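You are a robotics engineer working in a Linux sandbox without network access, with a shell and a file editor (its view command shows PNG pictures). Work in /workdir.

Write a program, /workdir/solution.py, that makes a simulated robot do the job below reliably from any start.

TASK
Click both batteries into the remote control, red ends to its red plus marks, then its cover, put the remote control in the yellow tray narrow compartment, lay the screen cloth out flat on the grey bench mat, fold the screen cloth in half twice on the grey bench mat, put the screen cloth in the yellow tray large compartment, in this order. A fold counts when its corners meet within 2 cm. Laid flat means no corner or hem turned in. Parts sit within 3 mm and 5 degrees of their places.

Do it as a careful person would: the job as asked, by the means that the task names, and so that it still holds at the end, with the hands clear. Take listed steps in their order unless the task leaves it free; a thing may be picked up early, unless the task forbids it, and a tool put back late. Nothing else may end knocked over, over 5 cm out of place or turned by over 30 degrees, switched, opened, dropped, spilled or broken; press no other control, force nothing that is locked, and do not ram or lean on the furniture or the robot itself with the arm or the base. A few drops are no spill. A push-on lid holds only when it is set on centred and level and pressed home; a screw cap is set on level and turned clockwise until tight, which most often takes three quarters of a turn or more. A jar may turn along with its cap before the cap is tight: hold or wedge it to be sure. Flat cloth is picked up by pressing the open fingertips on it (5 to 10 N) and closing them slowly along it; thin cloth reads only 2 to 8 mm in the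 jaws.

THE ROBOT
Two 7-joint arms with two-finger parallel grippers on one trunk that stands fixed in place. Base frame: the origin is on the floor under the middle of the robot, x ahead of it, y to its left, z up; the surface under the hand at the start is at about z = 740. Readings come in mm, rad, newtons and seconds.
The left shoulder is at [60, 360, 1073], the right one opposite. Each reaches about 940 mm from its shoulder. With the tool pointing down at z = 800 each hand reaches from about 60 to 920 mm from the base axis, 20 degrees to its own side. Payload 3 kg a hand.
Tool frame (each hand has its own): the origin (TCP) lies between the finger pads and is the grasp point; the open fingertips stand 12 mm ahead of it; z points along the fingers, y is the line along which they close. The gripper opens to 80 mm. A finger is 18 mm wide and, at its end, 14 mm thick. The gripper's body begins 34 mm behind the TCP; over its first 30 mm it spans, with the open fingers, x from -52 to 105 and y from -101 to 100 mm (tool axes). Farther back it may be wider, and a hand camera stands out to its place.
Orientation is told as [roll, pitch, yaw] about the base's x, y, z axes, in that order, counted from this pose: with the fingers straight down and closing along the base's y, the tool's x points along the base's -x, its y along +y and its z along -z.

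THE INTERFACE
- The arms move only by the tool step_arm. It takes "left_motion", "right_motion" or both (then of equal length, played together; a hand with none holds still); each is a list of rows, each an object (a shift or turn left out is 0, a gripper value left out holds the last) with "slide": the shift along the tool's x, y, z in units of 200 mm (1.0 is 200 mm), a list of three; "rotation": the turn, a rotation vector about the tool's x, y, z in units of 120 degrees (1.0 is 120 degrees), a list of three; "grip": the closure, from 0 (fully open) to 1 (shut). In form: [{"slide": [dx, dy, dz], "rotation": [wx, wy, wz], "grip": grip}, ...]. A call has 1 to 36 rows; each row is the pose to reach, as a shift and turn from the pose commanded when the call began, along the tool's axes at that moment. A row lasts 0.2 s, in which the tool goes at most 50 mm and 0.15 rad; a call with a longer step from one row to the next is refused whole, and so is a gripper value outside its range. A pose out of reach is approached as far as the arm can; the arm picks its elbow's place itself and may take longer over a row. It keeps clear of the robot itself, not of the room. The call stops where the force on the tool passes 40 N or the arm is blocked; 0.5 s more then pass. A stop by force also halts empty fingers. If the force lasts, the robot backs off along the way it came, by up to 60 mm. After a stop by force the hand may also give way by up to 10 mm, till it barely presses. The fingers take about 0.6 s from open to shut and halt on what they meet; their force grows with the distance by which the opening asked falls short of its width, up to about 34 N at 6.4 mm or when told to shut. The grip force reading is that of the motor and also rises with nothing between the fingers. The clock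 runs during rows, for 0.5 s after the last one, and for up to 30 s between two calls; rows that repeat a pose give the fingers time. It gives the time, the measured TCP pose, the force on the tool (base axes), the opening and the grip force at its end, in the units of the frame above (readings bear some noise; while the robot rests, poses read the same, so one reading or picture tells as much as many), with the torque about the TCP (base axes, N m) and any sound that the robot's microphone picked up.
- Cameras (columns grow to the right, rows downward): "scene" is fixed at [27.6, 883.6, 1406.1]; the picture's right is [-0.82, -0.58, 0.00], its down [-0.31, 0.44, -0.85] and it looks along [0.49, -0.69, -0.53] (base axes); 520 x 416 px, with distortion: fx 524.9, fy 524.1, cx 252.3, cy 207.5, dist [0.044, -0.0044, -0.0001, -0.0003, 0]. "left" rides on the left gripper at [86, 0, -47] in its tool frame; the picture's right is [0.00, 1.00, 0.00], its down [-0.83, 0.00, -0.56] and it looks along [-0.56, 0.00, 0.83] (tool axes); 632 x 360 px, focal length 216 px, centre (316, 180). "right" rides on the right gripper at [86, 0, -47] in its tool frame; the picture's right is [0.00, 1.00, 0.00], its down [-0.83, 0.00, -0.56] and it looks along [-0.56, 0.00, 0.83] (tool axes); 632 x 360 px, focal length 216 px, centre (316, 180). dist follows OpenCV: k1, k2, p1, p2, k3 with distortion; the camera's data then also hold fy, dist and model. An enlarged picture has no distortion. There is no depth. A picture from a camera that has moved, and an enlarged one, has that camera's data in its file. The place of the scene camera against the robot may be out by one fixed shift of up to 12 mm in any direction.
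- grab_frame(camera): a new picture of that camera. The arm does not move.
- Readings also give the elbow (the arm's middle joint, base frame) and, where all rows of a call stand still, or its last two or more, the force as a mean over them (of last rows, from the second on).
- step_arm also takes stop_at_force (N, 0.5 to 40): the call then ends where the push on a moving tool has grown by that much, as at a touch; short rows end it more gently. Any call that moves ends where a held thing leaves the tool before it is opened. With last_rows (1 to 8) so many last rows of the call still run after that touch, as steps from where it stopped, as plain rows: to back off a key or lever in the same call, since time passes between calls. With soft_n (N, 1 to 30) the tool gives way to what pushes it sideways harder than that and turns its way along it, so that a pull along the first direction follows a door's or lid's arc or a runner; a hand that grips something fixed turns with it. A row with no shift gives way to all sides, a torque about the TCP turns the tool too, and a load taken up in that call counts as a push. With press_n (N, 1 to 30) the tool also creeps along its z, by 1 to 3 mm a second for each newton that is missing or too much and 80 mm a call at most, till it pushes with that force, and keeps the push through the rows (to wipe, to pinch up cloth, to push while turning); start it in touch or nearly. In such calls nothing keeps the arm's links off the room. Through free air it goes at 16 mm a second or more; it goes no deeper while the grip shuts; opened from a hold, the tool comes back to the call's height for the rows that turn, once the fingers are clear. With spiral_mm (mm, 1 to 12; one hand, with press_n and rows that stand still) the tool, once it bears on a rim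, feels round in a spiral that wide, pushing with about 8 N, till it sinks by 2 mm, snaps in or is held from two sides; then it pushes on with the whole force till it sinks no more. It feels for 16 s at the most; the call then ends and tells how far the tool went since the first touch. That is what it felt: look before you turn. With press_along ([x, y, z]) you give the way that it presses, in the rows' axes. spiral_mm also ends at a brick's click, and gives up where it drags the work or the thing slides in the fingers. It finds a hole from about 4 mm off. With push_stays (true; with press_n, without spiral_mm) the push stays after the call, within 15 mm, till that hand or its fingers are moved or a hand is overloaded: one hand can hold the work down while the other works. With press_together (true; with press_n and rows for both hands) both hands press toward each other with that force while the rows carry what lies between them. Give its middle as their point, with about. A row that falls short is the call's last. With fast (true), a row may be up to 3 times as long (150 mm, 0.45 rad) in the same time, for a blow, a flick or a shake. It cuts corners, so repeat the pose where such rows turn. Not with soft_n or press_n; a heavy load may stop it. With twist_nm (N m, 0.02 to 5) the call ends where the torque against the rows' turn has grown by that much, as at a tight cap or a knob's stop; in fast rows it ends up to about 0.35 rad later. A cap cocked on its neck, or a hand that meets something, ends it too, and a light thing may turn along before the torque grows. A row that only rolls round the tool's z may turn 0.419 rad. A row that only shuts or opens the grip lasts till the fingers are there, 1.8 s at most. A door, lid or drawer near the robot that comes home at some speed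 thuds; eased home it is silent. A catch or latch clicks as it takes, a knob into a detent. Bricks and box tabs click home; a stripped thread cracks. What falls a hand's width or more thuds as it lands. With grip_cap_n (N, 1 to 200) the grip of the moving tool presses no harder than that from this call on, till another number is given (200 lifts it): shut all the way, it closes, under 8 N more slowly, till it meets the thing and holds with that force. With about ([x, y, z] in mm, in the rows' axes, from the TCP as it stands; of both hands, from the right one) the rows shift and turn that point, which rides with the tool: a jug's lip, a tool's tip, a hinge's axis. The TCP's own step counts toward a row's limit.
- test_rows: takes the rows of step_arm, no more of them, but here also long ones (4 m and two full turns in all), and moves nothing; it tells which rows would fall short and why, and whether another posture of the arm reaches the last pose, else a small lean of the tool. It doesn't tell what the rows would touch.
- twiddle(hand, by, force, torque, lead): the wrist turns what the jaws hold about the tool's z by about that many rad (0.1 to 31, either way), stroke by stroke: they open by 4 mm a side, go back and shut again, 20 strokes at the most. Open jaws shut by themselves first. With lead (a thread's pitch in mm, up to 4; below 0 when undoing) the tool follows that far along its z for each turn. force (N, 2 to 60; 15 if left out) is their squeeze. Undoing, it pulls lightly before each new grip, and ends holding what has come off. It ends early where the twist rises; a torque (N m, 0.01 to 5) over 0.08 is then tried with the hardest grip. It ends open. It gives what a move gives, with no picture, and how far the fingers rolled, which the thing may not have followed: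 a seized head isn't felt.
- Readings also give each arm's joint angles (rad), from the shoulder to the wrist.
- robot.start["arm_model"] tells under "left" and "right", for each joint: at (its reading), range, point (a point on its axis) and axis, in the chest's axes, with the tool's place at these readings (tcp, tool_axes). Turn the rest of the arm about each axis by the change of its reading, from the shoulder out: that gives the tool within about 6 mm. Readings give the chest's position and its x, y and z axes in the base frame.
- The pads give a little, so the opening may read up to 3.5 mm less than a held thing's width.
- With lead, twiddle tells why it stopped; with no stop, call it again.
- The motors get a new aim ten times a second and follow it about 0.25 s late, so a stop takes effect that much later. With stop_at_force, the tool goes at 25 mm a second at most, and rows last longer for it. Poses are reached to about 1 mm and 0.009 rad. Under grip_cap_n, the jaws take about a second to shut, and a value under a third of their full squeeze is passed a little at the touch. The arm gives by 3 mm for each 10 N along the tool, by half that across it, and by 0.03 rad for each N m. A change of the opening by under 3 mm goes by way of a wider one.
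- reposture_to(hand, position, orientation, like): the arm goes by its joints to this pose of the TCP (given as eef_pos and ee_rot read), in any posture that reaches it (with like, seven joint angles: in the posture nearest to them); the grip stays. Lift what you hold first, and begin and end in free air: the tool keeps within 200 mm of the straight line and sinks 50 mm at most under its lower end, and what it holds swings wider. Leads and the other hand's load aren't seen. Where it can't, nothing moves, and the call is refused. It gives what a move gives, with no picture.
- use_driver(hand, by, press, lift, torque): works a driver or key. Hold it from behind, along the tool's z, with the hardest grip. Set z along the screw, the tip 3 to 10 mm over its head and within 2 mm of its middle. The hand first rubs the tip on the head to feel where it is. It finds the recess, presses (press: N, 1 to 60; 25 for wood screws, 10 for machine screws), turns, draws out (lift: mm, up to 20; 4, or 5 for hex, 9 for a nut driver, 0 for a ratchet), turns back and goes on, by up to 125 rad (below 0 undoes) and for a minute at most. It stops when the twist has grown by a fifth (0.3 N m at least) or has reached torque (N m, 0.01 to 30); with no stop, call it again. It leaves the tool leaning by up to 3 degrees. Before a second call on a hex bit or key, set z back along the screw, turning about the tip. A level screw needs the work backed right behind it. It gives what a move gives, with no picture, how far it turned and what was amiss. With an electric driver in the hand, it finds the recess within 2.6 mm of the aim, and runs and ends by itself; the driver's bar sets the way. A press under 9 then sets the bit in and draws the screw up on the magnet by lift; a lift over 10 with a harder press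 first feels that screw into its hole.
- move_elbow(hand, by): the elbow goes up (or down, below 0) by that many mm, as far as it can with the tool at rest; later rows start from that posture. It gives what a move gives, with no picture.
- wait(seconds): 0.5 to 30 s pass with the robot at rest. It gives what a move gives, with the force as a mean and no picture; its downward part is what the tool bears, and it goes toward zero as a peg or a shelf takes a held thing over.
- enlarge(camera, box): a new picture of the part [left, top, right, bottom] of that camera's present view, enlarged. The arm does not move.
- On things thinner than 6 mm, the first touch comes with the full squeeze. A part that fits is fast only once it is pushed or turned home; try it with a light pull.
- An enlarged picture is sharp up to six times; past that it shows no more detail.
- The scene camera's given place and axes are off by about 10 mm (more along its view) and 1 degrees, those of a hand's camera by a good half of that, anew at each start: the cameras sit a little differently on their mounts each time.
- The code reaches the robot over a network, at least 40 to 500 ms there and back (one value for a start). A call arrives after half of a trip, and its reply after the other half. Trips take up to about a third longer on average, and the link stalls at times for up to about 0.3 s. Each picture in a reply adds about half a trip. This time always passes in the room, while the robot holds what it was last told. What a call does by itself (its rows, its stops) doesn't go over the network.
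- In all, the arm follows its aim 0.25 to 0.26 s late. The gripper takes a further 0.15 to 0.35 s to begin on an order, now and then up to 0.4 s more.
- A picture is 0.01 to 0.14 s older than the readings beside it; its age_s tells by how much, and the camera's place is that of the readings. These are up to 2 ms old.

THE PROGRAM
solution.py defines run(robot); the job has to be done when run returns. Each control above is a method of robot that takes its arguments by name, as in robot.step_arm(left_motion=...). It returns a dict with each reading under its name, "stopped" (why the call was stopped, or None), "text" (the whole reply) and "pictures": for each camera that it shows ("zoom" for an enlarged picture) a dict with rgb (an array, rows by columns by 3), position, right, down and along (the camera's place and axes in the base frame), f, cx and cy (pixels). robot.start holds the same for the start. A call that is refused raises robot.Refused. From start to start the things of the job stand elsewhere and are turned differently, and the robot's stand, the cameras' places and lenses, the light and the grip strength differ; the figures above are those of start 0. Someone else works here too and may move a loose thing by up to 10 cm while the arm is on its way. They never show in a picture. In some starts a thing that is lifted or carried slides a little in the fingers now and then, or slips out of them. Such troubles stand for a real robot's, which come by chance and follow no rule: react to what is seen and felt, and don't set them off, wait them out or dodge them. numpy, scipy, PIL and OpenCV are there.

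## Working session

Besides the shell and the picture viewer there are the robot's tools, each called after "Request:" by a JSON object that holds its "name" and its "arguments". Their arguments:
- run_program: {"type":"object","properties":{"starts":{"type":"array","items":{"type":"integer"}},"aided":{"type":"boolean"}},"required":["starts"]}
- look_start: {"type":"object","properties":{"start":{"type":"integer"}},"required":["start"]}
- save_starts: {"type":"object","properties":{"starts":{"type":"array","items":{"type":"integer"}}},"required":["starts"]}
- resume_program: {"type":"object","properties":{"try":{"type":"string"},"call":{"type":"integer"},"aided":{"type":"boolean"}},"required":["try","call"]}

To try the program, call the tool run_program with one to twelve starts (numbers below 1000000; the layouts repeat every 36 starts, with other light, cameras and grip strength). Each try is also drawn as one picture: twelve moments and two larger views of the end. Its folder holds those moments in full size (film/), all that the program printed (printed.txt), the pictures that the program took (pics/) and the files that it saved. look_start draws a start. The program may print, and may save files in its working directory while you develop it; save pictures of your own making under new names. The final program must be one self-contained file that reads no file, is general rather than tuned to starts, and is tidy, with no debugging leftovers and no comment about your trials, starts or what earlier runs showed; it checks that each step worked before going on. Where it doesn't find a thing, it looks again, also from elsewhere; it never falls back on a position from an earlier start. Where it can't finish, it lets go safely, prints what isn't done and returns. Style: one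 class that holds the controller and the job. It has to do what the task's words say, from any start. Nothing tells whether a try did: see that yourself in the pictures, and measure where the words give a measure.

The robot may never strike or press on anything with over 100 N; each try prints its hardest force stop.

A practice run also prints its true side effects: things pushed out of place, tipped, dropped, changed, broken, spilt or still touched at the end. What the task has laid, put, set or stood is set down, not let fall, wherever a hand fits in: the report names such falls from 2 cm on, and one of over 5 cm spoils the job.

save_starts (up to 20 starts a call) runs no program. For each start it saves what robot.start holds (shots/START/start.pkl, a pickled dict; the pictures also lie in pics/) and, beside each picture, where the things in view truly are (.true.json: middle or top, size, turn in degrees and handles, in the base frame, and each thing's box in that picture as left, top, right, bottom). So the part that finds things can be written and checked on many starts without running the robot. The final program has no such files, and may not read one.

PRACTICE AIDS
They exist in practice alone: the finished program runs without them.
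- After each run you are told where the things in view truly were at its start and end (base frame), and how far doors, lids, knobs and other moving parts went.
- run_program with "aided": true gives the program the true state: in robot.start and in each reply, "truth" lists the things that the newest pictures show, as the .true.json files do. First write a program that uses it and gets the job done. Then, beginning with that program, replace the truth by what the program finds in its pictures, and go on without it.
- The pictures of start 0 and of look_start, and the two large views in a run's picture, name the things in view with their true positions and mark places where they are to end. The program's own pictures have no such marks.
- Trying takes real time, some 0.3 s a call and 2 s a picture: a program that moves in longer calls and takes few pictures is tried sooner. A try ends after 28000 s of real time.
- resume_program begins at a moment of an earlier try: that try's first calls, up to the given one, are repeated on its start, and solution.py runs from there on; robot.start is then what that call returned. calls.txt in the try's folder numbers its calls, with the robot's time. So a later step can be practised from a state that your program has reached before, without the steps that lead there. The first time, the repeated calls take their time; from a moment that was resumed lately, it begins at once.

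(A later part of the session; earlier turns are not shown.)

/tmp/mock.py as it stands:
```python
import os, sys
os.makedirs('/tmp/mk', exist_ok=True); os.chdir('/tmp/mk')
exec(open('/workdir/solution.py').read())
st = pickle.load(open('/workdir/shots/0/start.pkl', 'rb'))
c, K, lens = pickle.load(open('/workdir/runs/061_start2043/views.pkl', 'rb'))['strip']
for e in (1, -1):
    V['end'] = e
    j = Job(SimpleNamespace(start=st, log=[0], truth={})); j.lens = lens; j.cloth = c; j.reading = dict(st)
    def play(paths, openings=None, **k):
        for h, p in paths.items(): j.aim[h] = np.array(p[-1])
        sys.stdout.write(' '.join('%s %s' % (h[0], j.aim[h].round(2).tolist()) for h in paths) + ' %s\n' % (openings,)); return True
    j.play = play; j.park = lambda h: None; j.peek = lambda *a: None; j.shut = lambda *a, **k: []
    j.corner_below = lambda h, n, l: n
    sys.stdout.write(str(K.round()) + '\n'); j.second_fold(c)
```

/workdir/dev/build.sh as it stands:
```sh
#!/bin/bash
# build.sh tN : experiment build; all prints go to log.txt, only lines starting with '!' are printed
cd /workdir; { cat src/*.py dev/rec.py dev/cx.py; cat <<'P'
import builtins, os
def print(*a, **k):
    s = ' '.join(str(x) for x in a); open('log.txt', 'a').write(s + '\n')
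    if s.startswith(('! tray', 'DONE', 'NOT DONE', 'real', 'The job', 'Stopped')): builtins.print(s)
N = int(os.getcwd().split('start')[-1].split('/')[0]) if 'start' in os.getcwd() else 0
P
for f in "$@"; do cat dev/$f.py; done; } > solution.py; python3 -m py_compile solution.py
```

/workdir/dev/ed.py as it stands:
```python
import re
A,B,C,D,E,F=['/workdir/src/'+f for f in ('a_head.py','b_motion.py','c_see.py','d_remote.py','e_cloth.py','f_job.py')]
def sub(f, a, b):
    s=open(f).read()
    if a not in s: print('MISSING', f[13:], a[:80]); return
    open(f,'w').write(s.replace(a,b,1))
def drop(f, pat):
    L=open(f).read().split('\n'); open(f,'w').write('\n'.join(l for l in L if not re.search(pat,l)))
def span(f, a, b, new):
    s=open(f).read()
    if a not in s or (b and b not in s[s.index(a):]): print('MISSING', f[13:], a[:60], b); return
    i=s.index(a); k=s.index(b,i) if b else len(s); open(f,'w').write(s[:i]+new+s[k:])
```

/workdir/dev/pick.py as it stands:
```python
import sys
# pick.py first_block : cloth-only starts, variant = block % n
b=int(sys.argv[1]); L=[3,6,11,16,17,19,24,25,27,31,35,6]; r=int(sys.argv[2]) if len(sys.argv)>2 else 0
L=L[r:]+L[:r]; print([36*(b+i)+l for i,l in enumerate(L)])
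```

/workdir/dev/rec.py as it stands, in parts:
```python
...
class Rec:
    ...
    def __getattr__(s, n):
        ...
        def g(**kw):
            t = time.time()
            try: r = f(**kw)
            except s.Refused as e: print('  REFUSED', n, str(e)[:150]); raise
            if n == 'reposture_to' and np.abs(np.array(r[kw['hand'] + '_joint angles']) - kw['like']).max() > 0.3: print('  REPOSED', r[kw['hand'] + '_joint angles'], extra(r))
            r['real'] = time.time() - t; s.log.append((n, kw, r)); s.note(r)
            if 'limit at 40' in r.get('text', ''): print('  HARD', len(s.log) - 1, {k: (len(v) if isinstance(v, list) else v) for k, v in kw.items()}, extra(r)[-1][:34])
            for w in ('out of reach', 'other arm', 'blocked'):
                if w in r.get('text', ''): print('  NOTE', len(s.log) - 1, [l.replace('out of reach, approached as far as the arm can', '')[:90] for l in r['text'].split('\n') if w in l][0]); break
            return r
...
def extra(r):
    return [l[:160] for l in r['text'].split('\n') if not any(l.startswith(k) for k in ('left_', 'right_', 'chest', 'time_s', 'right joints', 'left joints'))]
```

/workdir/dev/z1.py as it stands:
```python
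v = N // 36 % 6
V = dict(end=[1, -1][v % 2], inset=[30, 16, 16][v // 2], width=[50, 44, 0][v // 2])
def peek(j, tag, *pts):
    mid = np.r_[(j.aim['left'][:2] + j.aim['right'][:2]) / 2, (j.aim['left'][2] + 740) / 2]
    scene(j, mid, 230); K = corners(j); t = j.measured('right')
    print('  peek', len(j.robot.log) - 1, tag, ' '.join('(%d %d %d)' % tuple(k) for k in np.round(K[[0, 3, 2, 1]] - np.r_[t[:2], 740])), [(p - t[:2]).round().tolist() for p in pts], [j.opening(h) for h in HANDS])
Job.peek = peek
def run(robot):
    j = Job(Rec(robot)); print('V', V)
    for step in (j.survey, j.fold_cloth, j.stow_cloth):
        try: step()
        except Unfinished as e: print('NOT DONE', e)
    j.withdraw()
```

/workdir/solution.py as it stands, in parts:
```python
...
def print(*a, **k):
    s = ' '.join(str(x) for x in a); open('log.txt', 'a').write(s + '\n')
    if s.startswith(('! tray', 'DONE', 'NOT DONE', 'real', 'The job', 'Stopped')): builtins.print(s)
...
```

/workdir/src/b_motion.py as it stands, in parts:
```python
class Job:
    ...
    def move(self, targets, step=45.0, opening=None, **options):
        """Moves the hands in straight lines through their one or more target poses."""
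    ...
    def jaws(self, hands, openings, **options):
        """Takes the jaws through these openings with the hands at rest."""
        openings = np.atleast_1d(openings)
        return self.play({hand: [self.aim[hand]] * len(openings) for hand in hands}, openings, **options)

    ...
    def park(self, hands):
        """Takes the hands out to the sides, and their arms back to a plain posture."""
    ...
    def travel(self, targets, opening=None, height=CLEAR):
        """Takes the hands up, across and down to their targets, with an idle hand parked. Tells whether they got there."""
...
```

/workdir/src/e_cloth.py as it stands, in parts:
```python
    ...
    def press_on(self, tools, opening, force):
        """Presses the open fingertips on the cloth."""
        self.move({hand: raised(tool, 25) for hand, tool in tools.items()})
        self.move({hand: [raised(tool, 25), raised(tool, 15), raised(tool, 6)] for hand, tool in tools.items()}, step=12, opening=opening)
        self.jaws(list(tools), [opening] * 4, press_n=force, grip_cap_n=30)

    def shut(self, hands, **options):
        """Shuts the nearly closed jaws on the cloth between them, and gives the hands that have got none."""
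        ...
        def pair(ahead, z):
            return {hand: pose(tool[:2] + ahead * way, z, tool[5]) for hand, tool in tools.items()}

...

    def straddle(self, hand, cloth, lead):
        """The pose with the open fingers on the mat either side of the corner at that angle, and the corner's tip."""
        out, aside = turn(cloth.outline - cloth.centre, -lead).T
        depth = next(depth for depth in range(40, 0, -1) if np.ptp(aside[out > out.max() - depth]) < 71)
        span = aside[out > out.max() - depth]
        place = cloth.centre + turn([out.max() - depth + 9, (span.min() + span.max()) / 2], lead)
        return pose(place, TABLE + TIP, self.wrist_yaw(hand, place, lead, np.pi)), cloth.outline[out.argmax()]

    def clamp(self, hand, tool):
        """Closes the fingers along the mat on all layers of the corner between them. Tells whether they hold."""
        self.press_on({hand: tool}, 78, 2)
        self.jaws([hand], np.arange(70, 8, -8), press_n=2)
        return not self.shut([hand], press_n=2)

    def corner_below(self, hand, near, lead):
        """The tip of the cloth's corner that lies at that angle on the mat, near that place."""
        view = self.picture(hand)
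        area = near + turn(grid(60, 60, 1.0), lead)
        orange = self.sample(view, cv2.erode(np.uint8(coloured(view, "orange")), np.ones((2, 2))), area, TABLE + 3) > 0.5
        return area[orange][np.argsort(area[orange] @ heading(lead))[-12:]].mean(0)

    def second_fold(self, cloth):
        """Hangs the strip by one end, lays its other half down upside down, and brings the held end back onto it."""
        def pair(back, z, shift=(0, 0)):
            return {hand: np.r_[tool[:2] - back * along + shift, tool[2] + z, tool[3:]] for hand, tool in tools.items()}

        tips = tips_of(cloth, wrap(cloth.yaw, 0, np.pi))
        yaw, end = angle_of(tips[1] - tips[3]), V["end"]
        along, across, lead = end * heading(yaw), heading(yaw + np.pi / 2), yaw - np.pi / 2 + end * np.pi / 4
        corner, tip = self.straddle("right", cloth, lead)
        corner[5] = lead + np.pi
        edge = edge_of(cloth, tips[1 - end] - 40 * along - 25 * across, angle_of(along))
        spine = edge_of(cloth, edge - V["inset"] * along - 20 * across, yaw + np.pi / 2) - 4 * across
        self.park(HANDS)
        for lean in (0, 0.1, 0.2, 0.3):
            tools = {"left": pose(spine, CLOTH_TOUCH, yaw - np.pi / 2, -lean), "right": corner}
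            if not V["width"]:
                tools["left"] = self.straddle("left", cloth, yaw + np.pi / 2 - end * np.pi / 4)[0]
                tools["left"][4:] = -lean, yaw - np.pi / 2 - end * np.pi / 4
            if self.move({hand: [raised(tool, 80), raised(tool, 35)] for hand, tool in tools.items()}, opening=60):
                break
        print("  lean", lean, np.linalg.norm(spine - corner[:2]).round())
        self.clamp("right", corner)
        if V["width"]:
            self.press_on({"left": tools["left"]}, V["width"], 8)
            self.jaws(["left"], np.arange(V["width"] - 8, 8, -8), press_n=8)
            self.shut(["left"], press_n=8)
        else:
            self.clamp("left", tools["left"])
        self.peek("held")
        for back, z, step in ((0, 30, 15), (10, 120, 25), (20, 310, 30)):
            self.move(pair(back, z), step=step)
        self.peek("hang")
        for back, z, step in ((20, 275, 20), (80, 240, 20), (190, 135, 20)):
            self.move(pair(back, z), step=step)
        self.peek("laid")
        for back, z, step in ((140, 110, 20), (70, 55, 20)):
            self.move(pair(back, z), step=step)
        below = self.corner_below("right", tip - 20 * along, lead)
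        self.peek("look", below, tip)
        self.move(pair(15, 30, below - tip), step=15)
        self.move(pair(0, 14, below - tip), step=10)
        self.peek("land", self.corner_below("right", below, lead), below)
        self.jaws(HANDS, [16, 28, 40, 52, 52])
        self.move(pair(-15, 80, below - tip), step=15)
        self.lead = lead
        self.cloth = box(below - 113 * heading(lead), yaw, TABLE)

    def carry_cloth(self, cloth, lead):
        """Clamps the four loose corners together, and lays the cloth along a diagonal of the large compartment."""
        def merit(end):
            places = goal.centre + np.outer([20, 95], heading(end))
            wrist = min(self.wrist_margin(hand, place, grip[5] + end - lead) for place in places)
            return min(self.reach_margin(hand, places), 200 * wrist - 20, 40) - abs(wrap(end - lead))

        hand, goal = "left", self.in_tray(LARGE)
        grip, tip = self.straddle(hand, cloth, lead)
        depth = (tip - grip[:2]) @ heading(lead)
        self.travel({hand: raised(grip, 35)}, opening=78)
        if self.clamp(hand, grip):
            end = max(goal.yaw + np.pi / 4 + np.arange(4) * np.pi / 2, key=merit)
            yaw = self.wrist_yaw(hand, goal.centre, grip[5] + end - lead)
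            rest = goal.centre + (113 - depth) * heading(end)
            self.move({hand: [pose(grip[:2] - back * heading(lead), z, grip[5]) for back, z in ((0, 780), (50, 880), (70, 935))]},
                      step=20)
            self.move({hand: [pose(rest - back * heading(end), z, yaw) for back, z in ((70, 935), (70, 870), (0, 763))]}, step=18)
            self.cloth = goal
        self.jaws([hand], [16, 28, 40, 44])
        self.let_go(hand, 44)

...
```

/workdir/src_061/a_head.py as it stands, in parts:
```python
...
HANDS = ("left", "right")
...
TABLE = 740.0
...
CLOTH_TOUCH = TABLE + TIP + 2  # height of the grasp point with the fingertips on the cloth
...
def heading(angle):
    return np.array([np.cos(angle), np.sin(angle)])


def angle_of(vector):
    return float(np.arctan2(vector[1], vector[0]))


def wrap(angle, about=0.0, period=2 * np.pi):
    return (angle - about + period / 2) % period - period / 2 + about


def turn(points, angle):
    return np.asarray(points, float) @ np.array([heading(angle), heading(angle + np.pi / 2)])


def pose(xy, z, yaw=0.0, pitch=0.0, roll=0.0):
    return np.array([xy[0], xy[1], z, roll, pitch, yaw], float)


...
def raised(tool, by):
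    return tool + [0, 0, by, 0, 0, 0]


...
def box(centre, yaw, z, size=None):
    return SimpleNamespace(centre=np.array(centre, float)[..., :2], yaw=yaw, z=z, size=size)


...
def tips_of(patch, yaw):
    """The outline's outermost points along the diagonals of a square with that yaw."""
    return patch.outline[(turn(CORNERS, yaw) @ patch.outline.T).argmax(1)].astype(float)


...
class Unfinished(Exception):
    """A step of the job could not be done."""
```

View /workdir/v/a.png

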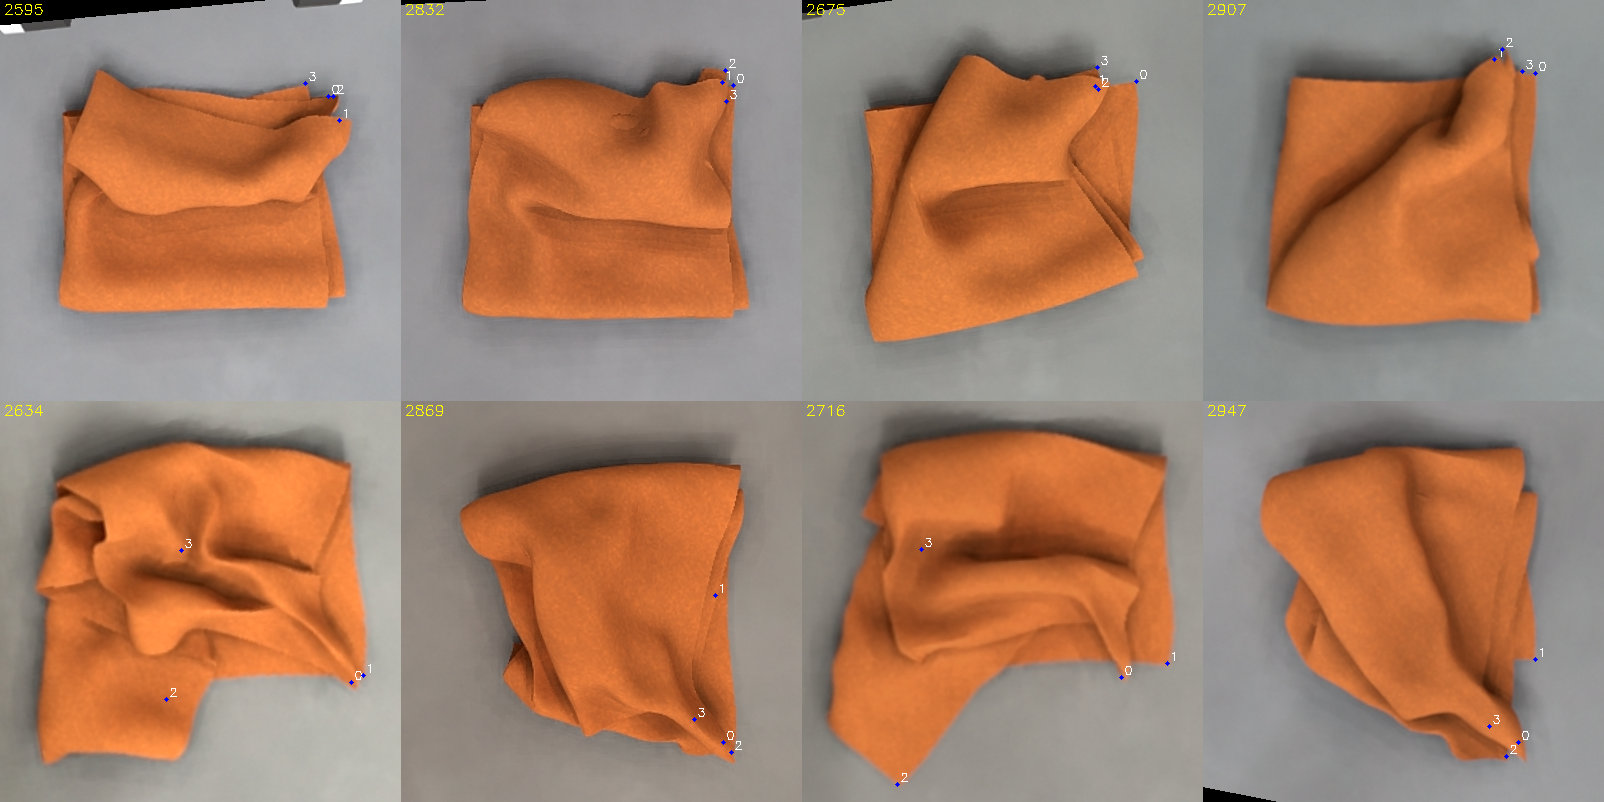

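```bash
cd /workdir && python3 - <<'E'
import cv2,glob,numpy as np
ims=[]
for n in (2832,2595):
    fs=[f for f in sorted(glob.glob(f'runs/063_start{n}/pics/*_zoom.png')) if cv2.imread(f).shape[1]!=632 or 0]
    fs=fs[-5:]
    print([cv2.imread(f).shape for f in fs], [f[-12:] for f in fs])
    ims.append(np.hstack([cv2.resize(cv2.imread(f),(380,304)) for f in fs]))
cv2.imwrite('v/a.png',np.vstack(ims))
E
```

```text
[(417, 520, 3), (417, 520, 3), (417, 520, 3), (417, 520, 3), (417, 520, 3)] ['116_zoom.png', '120_zoom.png', '125_zoom.png', '129_zoom.png', '134_zoom.png']
[(417, 520, 3), (417, 520, 3), (417, 520, 3), (417, 520, 3), (417, 520, 3)] ['124_zoom.png', '128_zoom.png', '133_zoom.png', '137_zoom.png', '141_zoom.png']
```

View /workdir/v/a.png

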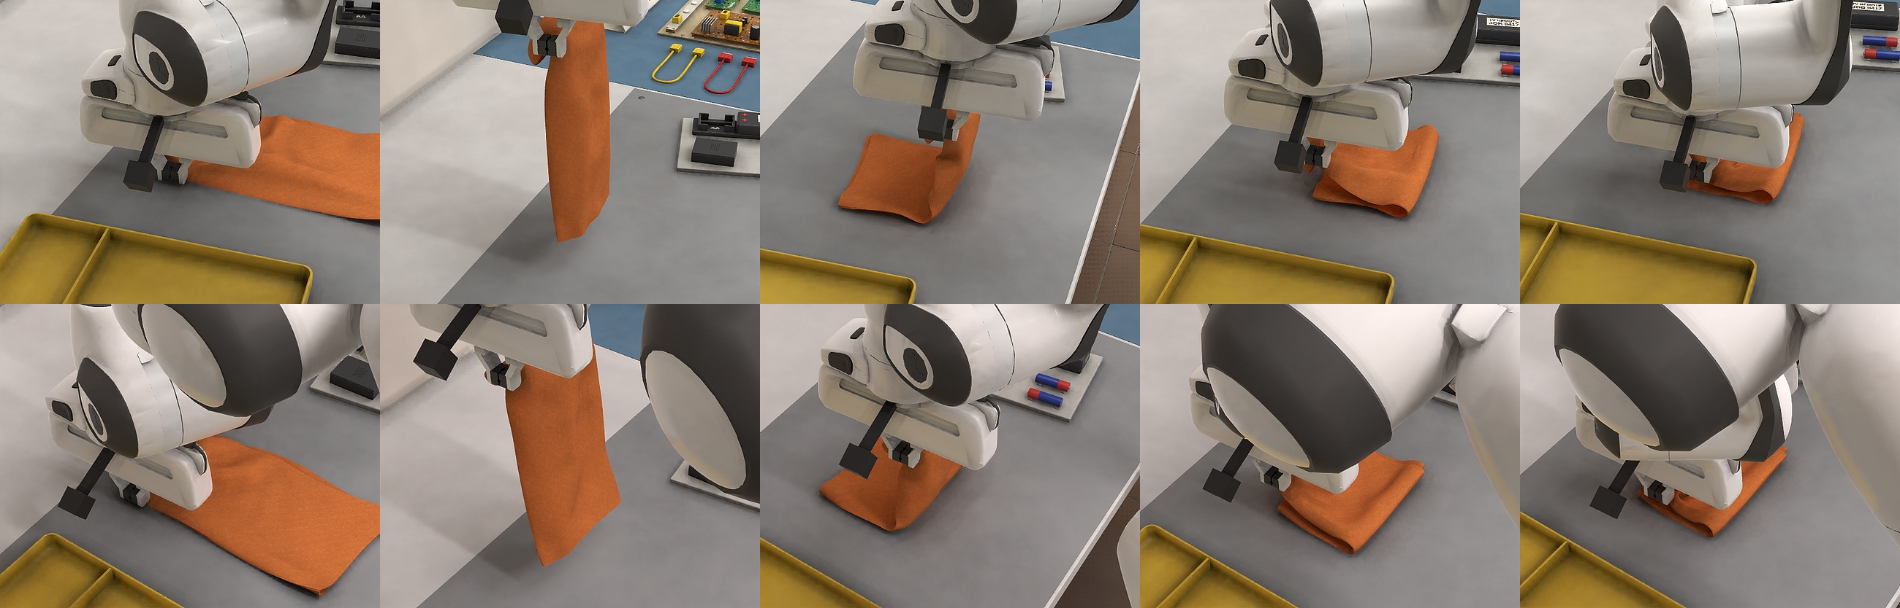

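```bash
cd /workdir
cat > /tmp/e.py <<'E'
exec(open('/workdir/dev/ed.py').read())
sub(E, 'def straddle(self, hand, cloth, lead):', 'def straddle(self, hand, cloth, lead, width):')
sub(E, '< 71)', '< width - 7)')
sub(E, 'def clamp(self, hand, tool):', 'def clamp(self, hand, tool, width):')
sub(E, '''tool}, 78, 2)
        self.jaws([hand], np.arange(70, 8, -8), press_n=2)''', '''tool}, width, 2)
        self.jaws([hand], np.arange(width - 8, 8, -8), press_n=2)''')
sub(E, 'self.straddle(hand, cloth, lead)', 'self.straddle(hand, cloth, lead, 78)')
sub(E, 'self.clamp(hand, grip)', 'self.clamp(hand, grip, 78)')
span(E, '        tips = tips_of(cloth, wrap(cloth.yaw, 0, np.pi))', '    def carry_cloth', '''        tips = tips_of(cloth, wrap(cloth.yaw, 0, np.pi))
        yaw = angle_of(tips[1] - tips[3])
        along, across, lead = heading(yaw), heading(yaw + np.pi / 2), yaw - np.pi / 4
        corner, tip = self.straddle("right", cloth, lead, V["width"])
        corner[5] = lead + np.pi
        gathered = ((tip - corner[:2]) @ heading(lead) + 9) * np.sqrt(2)
        tools = {"left": pose(tips[0] - 30 * along, CLOTH_TOUCH, yaw - np.pi / 2, -0.12), "right": corner}
        self.park(HANDS)
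        self.travel({hand: raised(tool, 35) for hand, tool in tools.items()}, opening=50)
        self.clamp("right", corner, V["width"])
        end = self.corner_below("left", tips[0], lead + np.pi / 2)
        tools["left"][:2] = end - 30 * along - 6 * across
        print("  spine moved", turn(end - tips[0], -yaw).round(), "apart", turn(tools["left"][:2] - corner[:2], -yaw).round(), "gathered", round(gathered))
        self.press_on({"left": tools["left"]}, 50, 8)
        self.jaws(["left"], np.arange(42, 8, -8), press_n=8)
        self.shut(["left"], press_n=8)
        self.peek("held")
        tools["left"][:2] += ((corner[:2] - tools["left"][:2]) @ along + gathered - 55) * along
        more = 55 - gathered
        for back, z, step in ((0, 30, 15), (0, 120, 25), (0, 290 + more, 30)):
            self.move(pair(back, z), step=step)
        self.peek("hang")
        for back, z, step in ((0, 255 + more, 20), (60, 220 + more, 20), (230 + more, 80, 20)):
            self.move(pair(back, z), step=step)
        self.peek("laid")
        for back, z, step in ((190, 90, 20), (135, 65, 20)):
            self.move(pair(back, z), step=step)
        below = self.corner_below("right", tip - 50 * along, lead)
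        self.peek("look", below, tip)
        short = gathered - (tip - corner[:2]) @ along - 5
        self.move(pair(short, V["height"], below - tip), step=10)
        self.peek("land", self.corner_below("right", below, lead), below)
        self.jaws(HANDS, [20, 40, 60, 80, 80])
        self.move(pair(short - 25, 80, below - tip), step=15)
        self.lead = lead
        self.cloth = box(below - 113 * heading(lead), yaw, TABLE)

''')
sub(E, '''        return area[orange][np.argsort(area[orange] @ heading(lead))[-12:]].mean(0)''', '''        if orange.sum() < 100:
            raise Unfinished("the cloth's corner is not to be seen")
        return area[orange][np.argsort(area[orange] @ heading(lead))[-12:]].mean(0)''')
sub('/workdir/dev/z1.py', '''V = dict(end=[1, -1][v % 2], inset=[30, 16, 16][v // 2], width=[50, 44, 0][v // 2])''', '''V = dict(height=[16, 36][v % 2], width=[78, 66, 54][v // 2])''')
sub('/workdir/dev/rec.py', "extra(r)[-1][:34])", "extra(r)[-1][:30], [r[h + '_wrist_force'] for h in HANDS if h + '_motion' in kw], r['text'].partition('limit at 40')[2][:V.get('txt', 0)])")
sub('/workdir/dev/z1.py', 'V = dict(', 'V = dict(txt=250, ')
E
python3 /tmp/e.py; dev/build.sh tr z1 && python3 /tmp/mock.py 2>&1 | head -24 | tail -20; python3 dev/pick.py 84 1
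```

```text
l [637.03, 178.82, 789.0, 0.0, -0.12, -1.51] r [653.19, 40.63, 787.0, 0.0, 0.0, 2.42] 50
r [653.19, 40.63, 777.0, 0.0, 0.0, 2.42] None
r [653.19, 40.63, 758.0, 0.0, 0.0, 2.42] 78
r [653.19, 40.63, 758.0, 0.0, 0.0, 2.42] [78 78 78 78]
r [653.19, 40.63, 758.0, 0.0, 0.0, 2.42] [70 62 54 46 38 30 22 14]
l [637.4, 172.83, 779.0, 0.0, -0.12, -1.51] None
l [637.4, 172.83, 760.0, 0.0, -0.12, -1.51] 50
l [637.4, 172.83, 760.0, 0.0, -0.12, -1.51] [50 50 50 50]
l [637.4, 172.83, 760.0, 0.0, -0.12, -1.51] [42 34 26 18 10]
l [638.13, 172.88, 784.0, 0.0, -0.12, -1.51] r [653.19, 40.63, 782.0, 0.0, 0.0, 2.42] None
l [638.13, 172.88, 874.0, 0.0, -0.12, -1.51] r [653.19, 40.63, 872.0, 0.0, 0.0, 2.42] None
l [638.13, 172.88, 1050.92, 0.0, -0.12, -1.51] r [653.19, 40.63, 1048.92, 0.0, 0.0, 2.42] None
l [638.13, 172.88, 1015.92, 0.0, -0.12, -1.51] r [653.19, 40.63, 1013.92, 0.0, 0.0, 2.42] None
l [578.25, 169.2, 980.92, 0.0, -0.12, -1.51] r [593.31, 36.95, 978.92, 0.0, 0.0, 2.42] None
l [401.66, 158.34, 834.0, 0.0, -0.12, -1.51] r [416.72, 26.1, 832.0, 0.0, 0.0, 2.42] None
l [448.49, 161.22, 844.0, 0.0, -0.12, -1.51] r [463.55, 28.98, 842.0, 0.0, 0.0, 2.42] None
l [503.39, 164.6, 819.0, 0.0, -0.12, -1.51] r [518.45, 32.35, 817.0, 0.0, 0.0, 2.42] None
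l [563.73, 168.3, 770.0, 0.0, -0.12, -1.51] r [578.79, 36.06, 768.0, 0.0, 0.0, 2.42] None
l [563.73, 168.3, 770.0, 0.0, -0.12, -1.51] r [578.79, 36.06, 768.0, 0.0, 0.0, 2.42] [20 40 60 80 80]
l [588.69, 169.84, 834.0, 0.0, -0.12, -1.51] r [603.74, 37.6, 832.0, 0.0, 0.0, 2.42] None
[3030, 3071, 3112, 3149, 3187, 3228, 3265, 3303, 3343, 3383, 3390, 3423]
```

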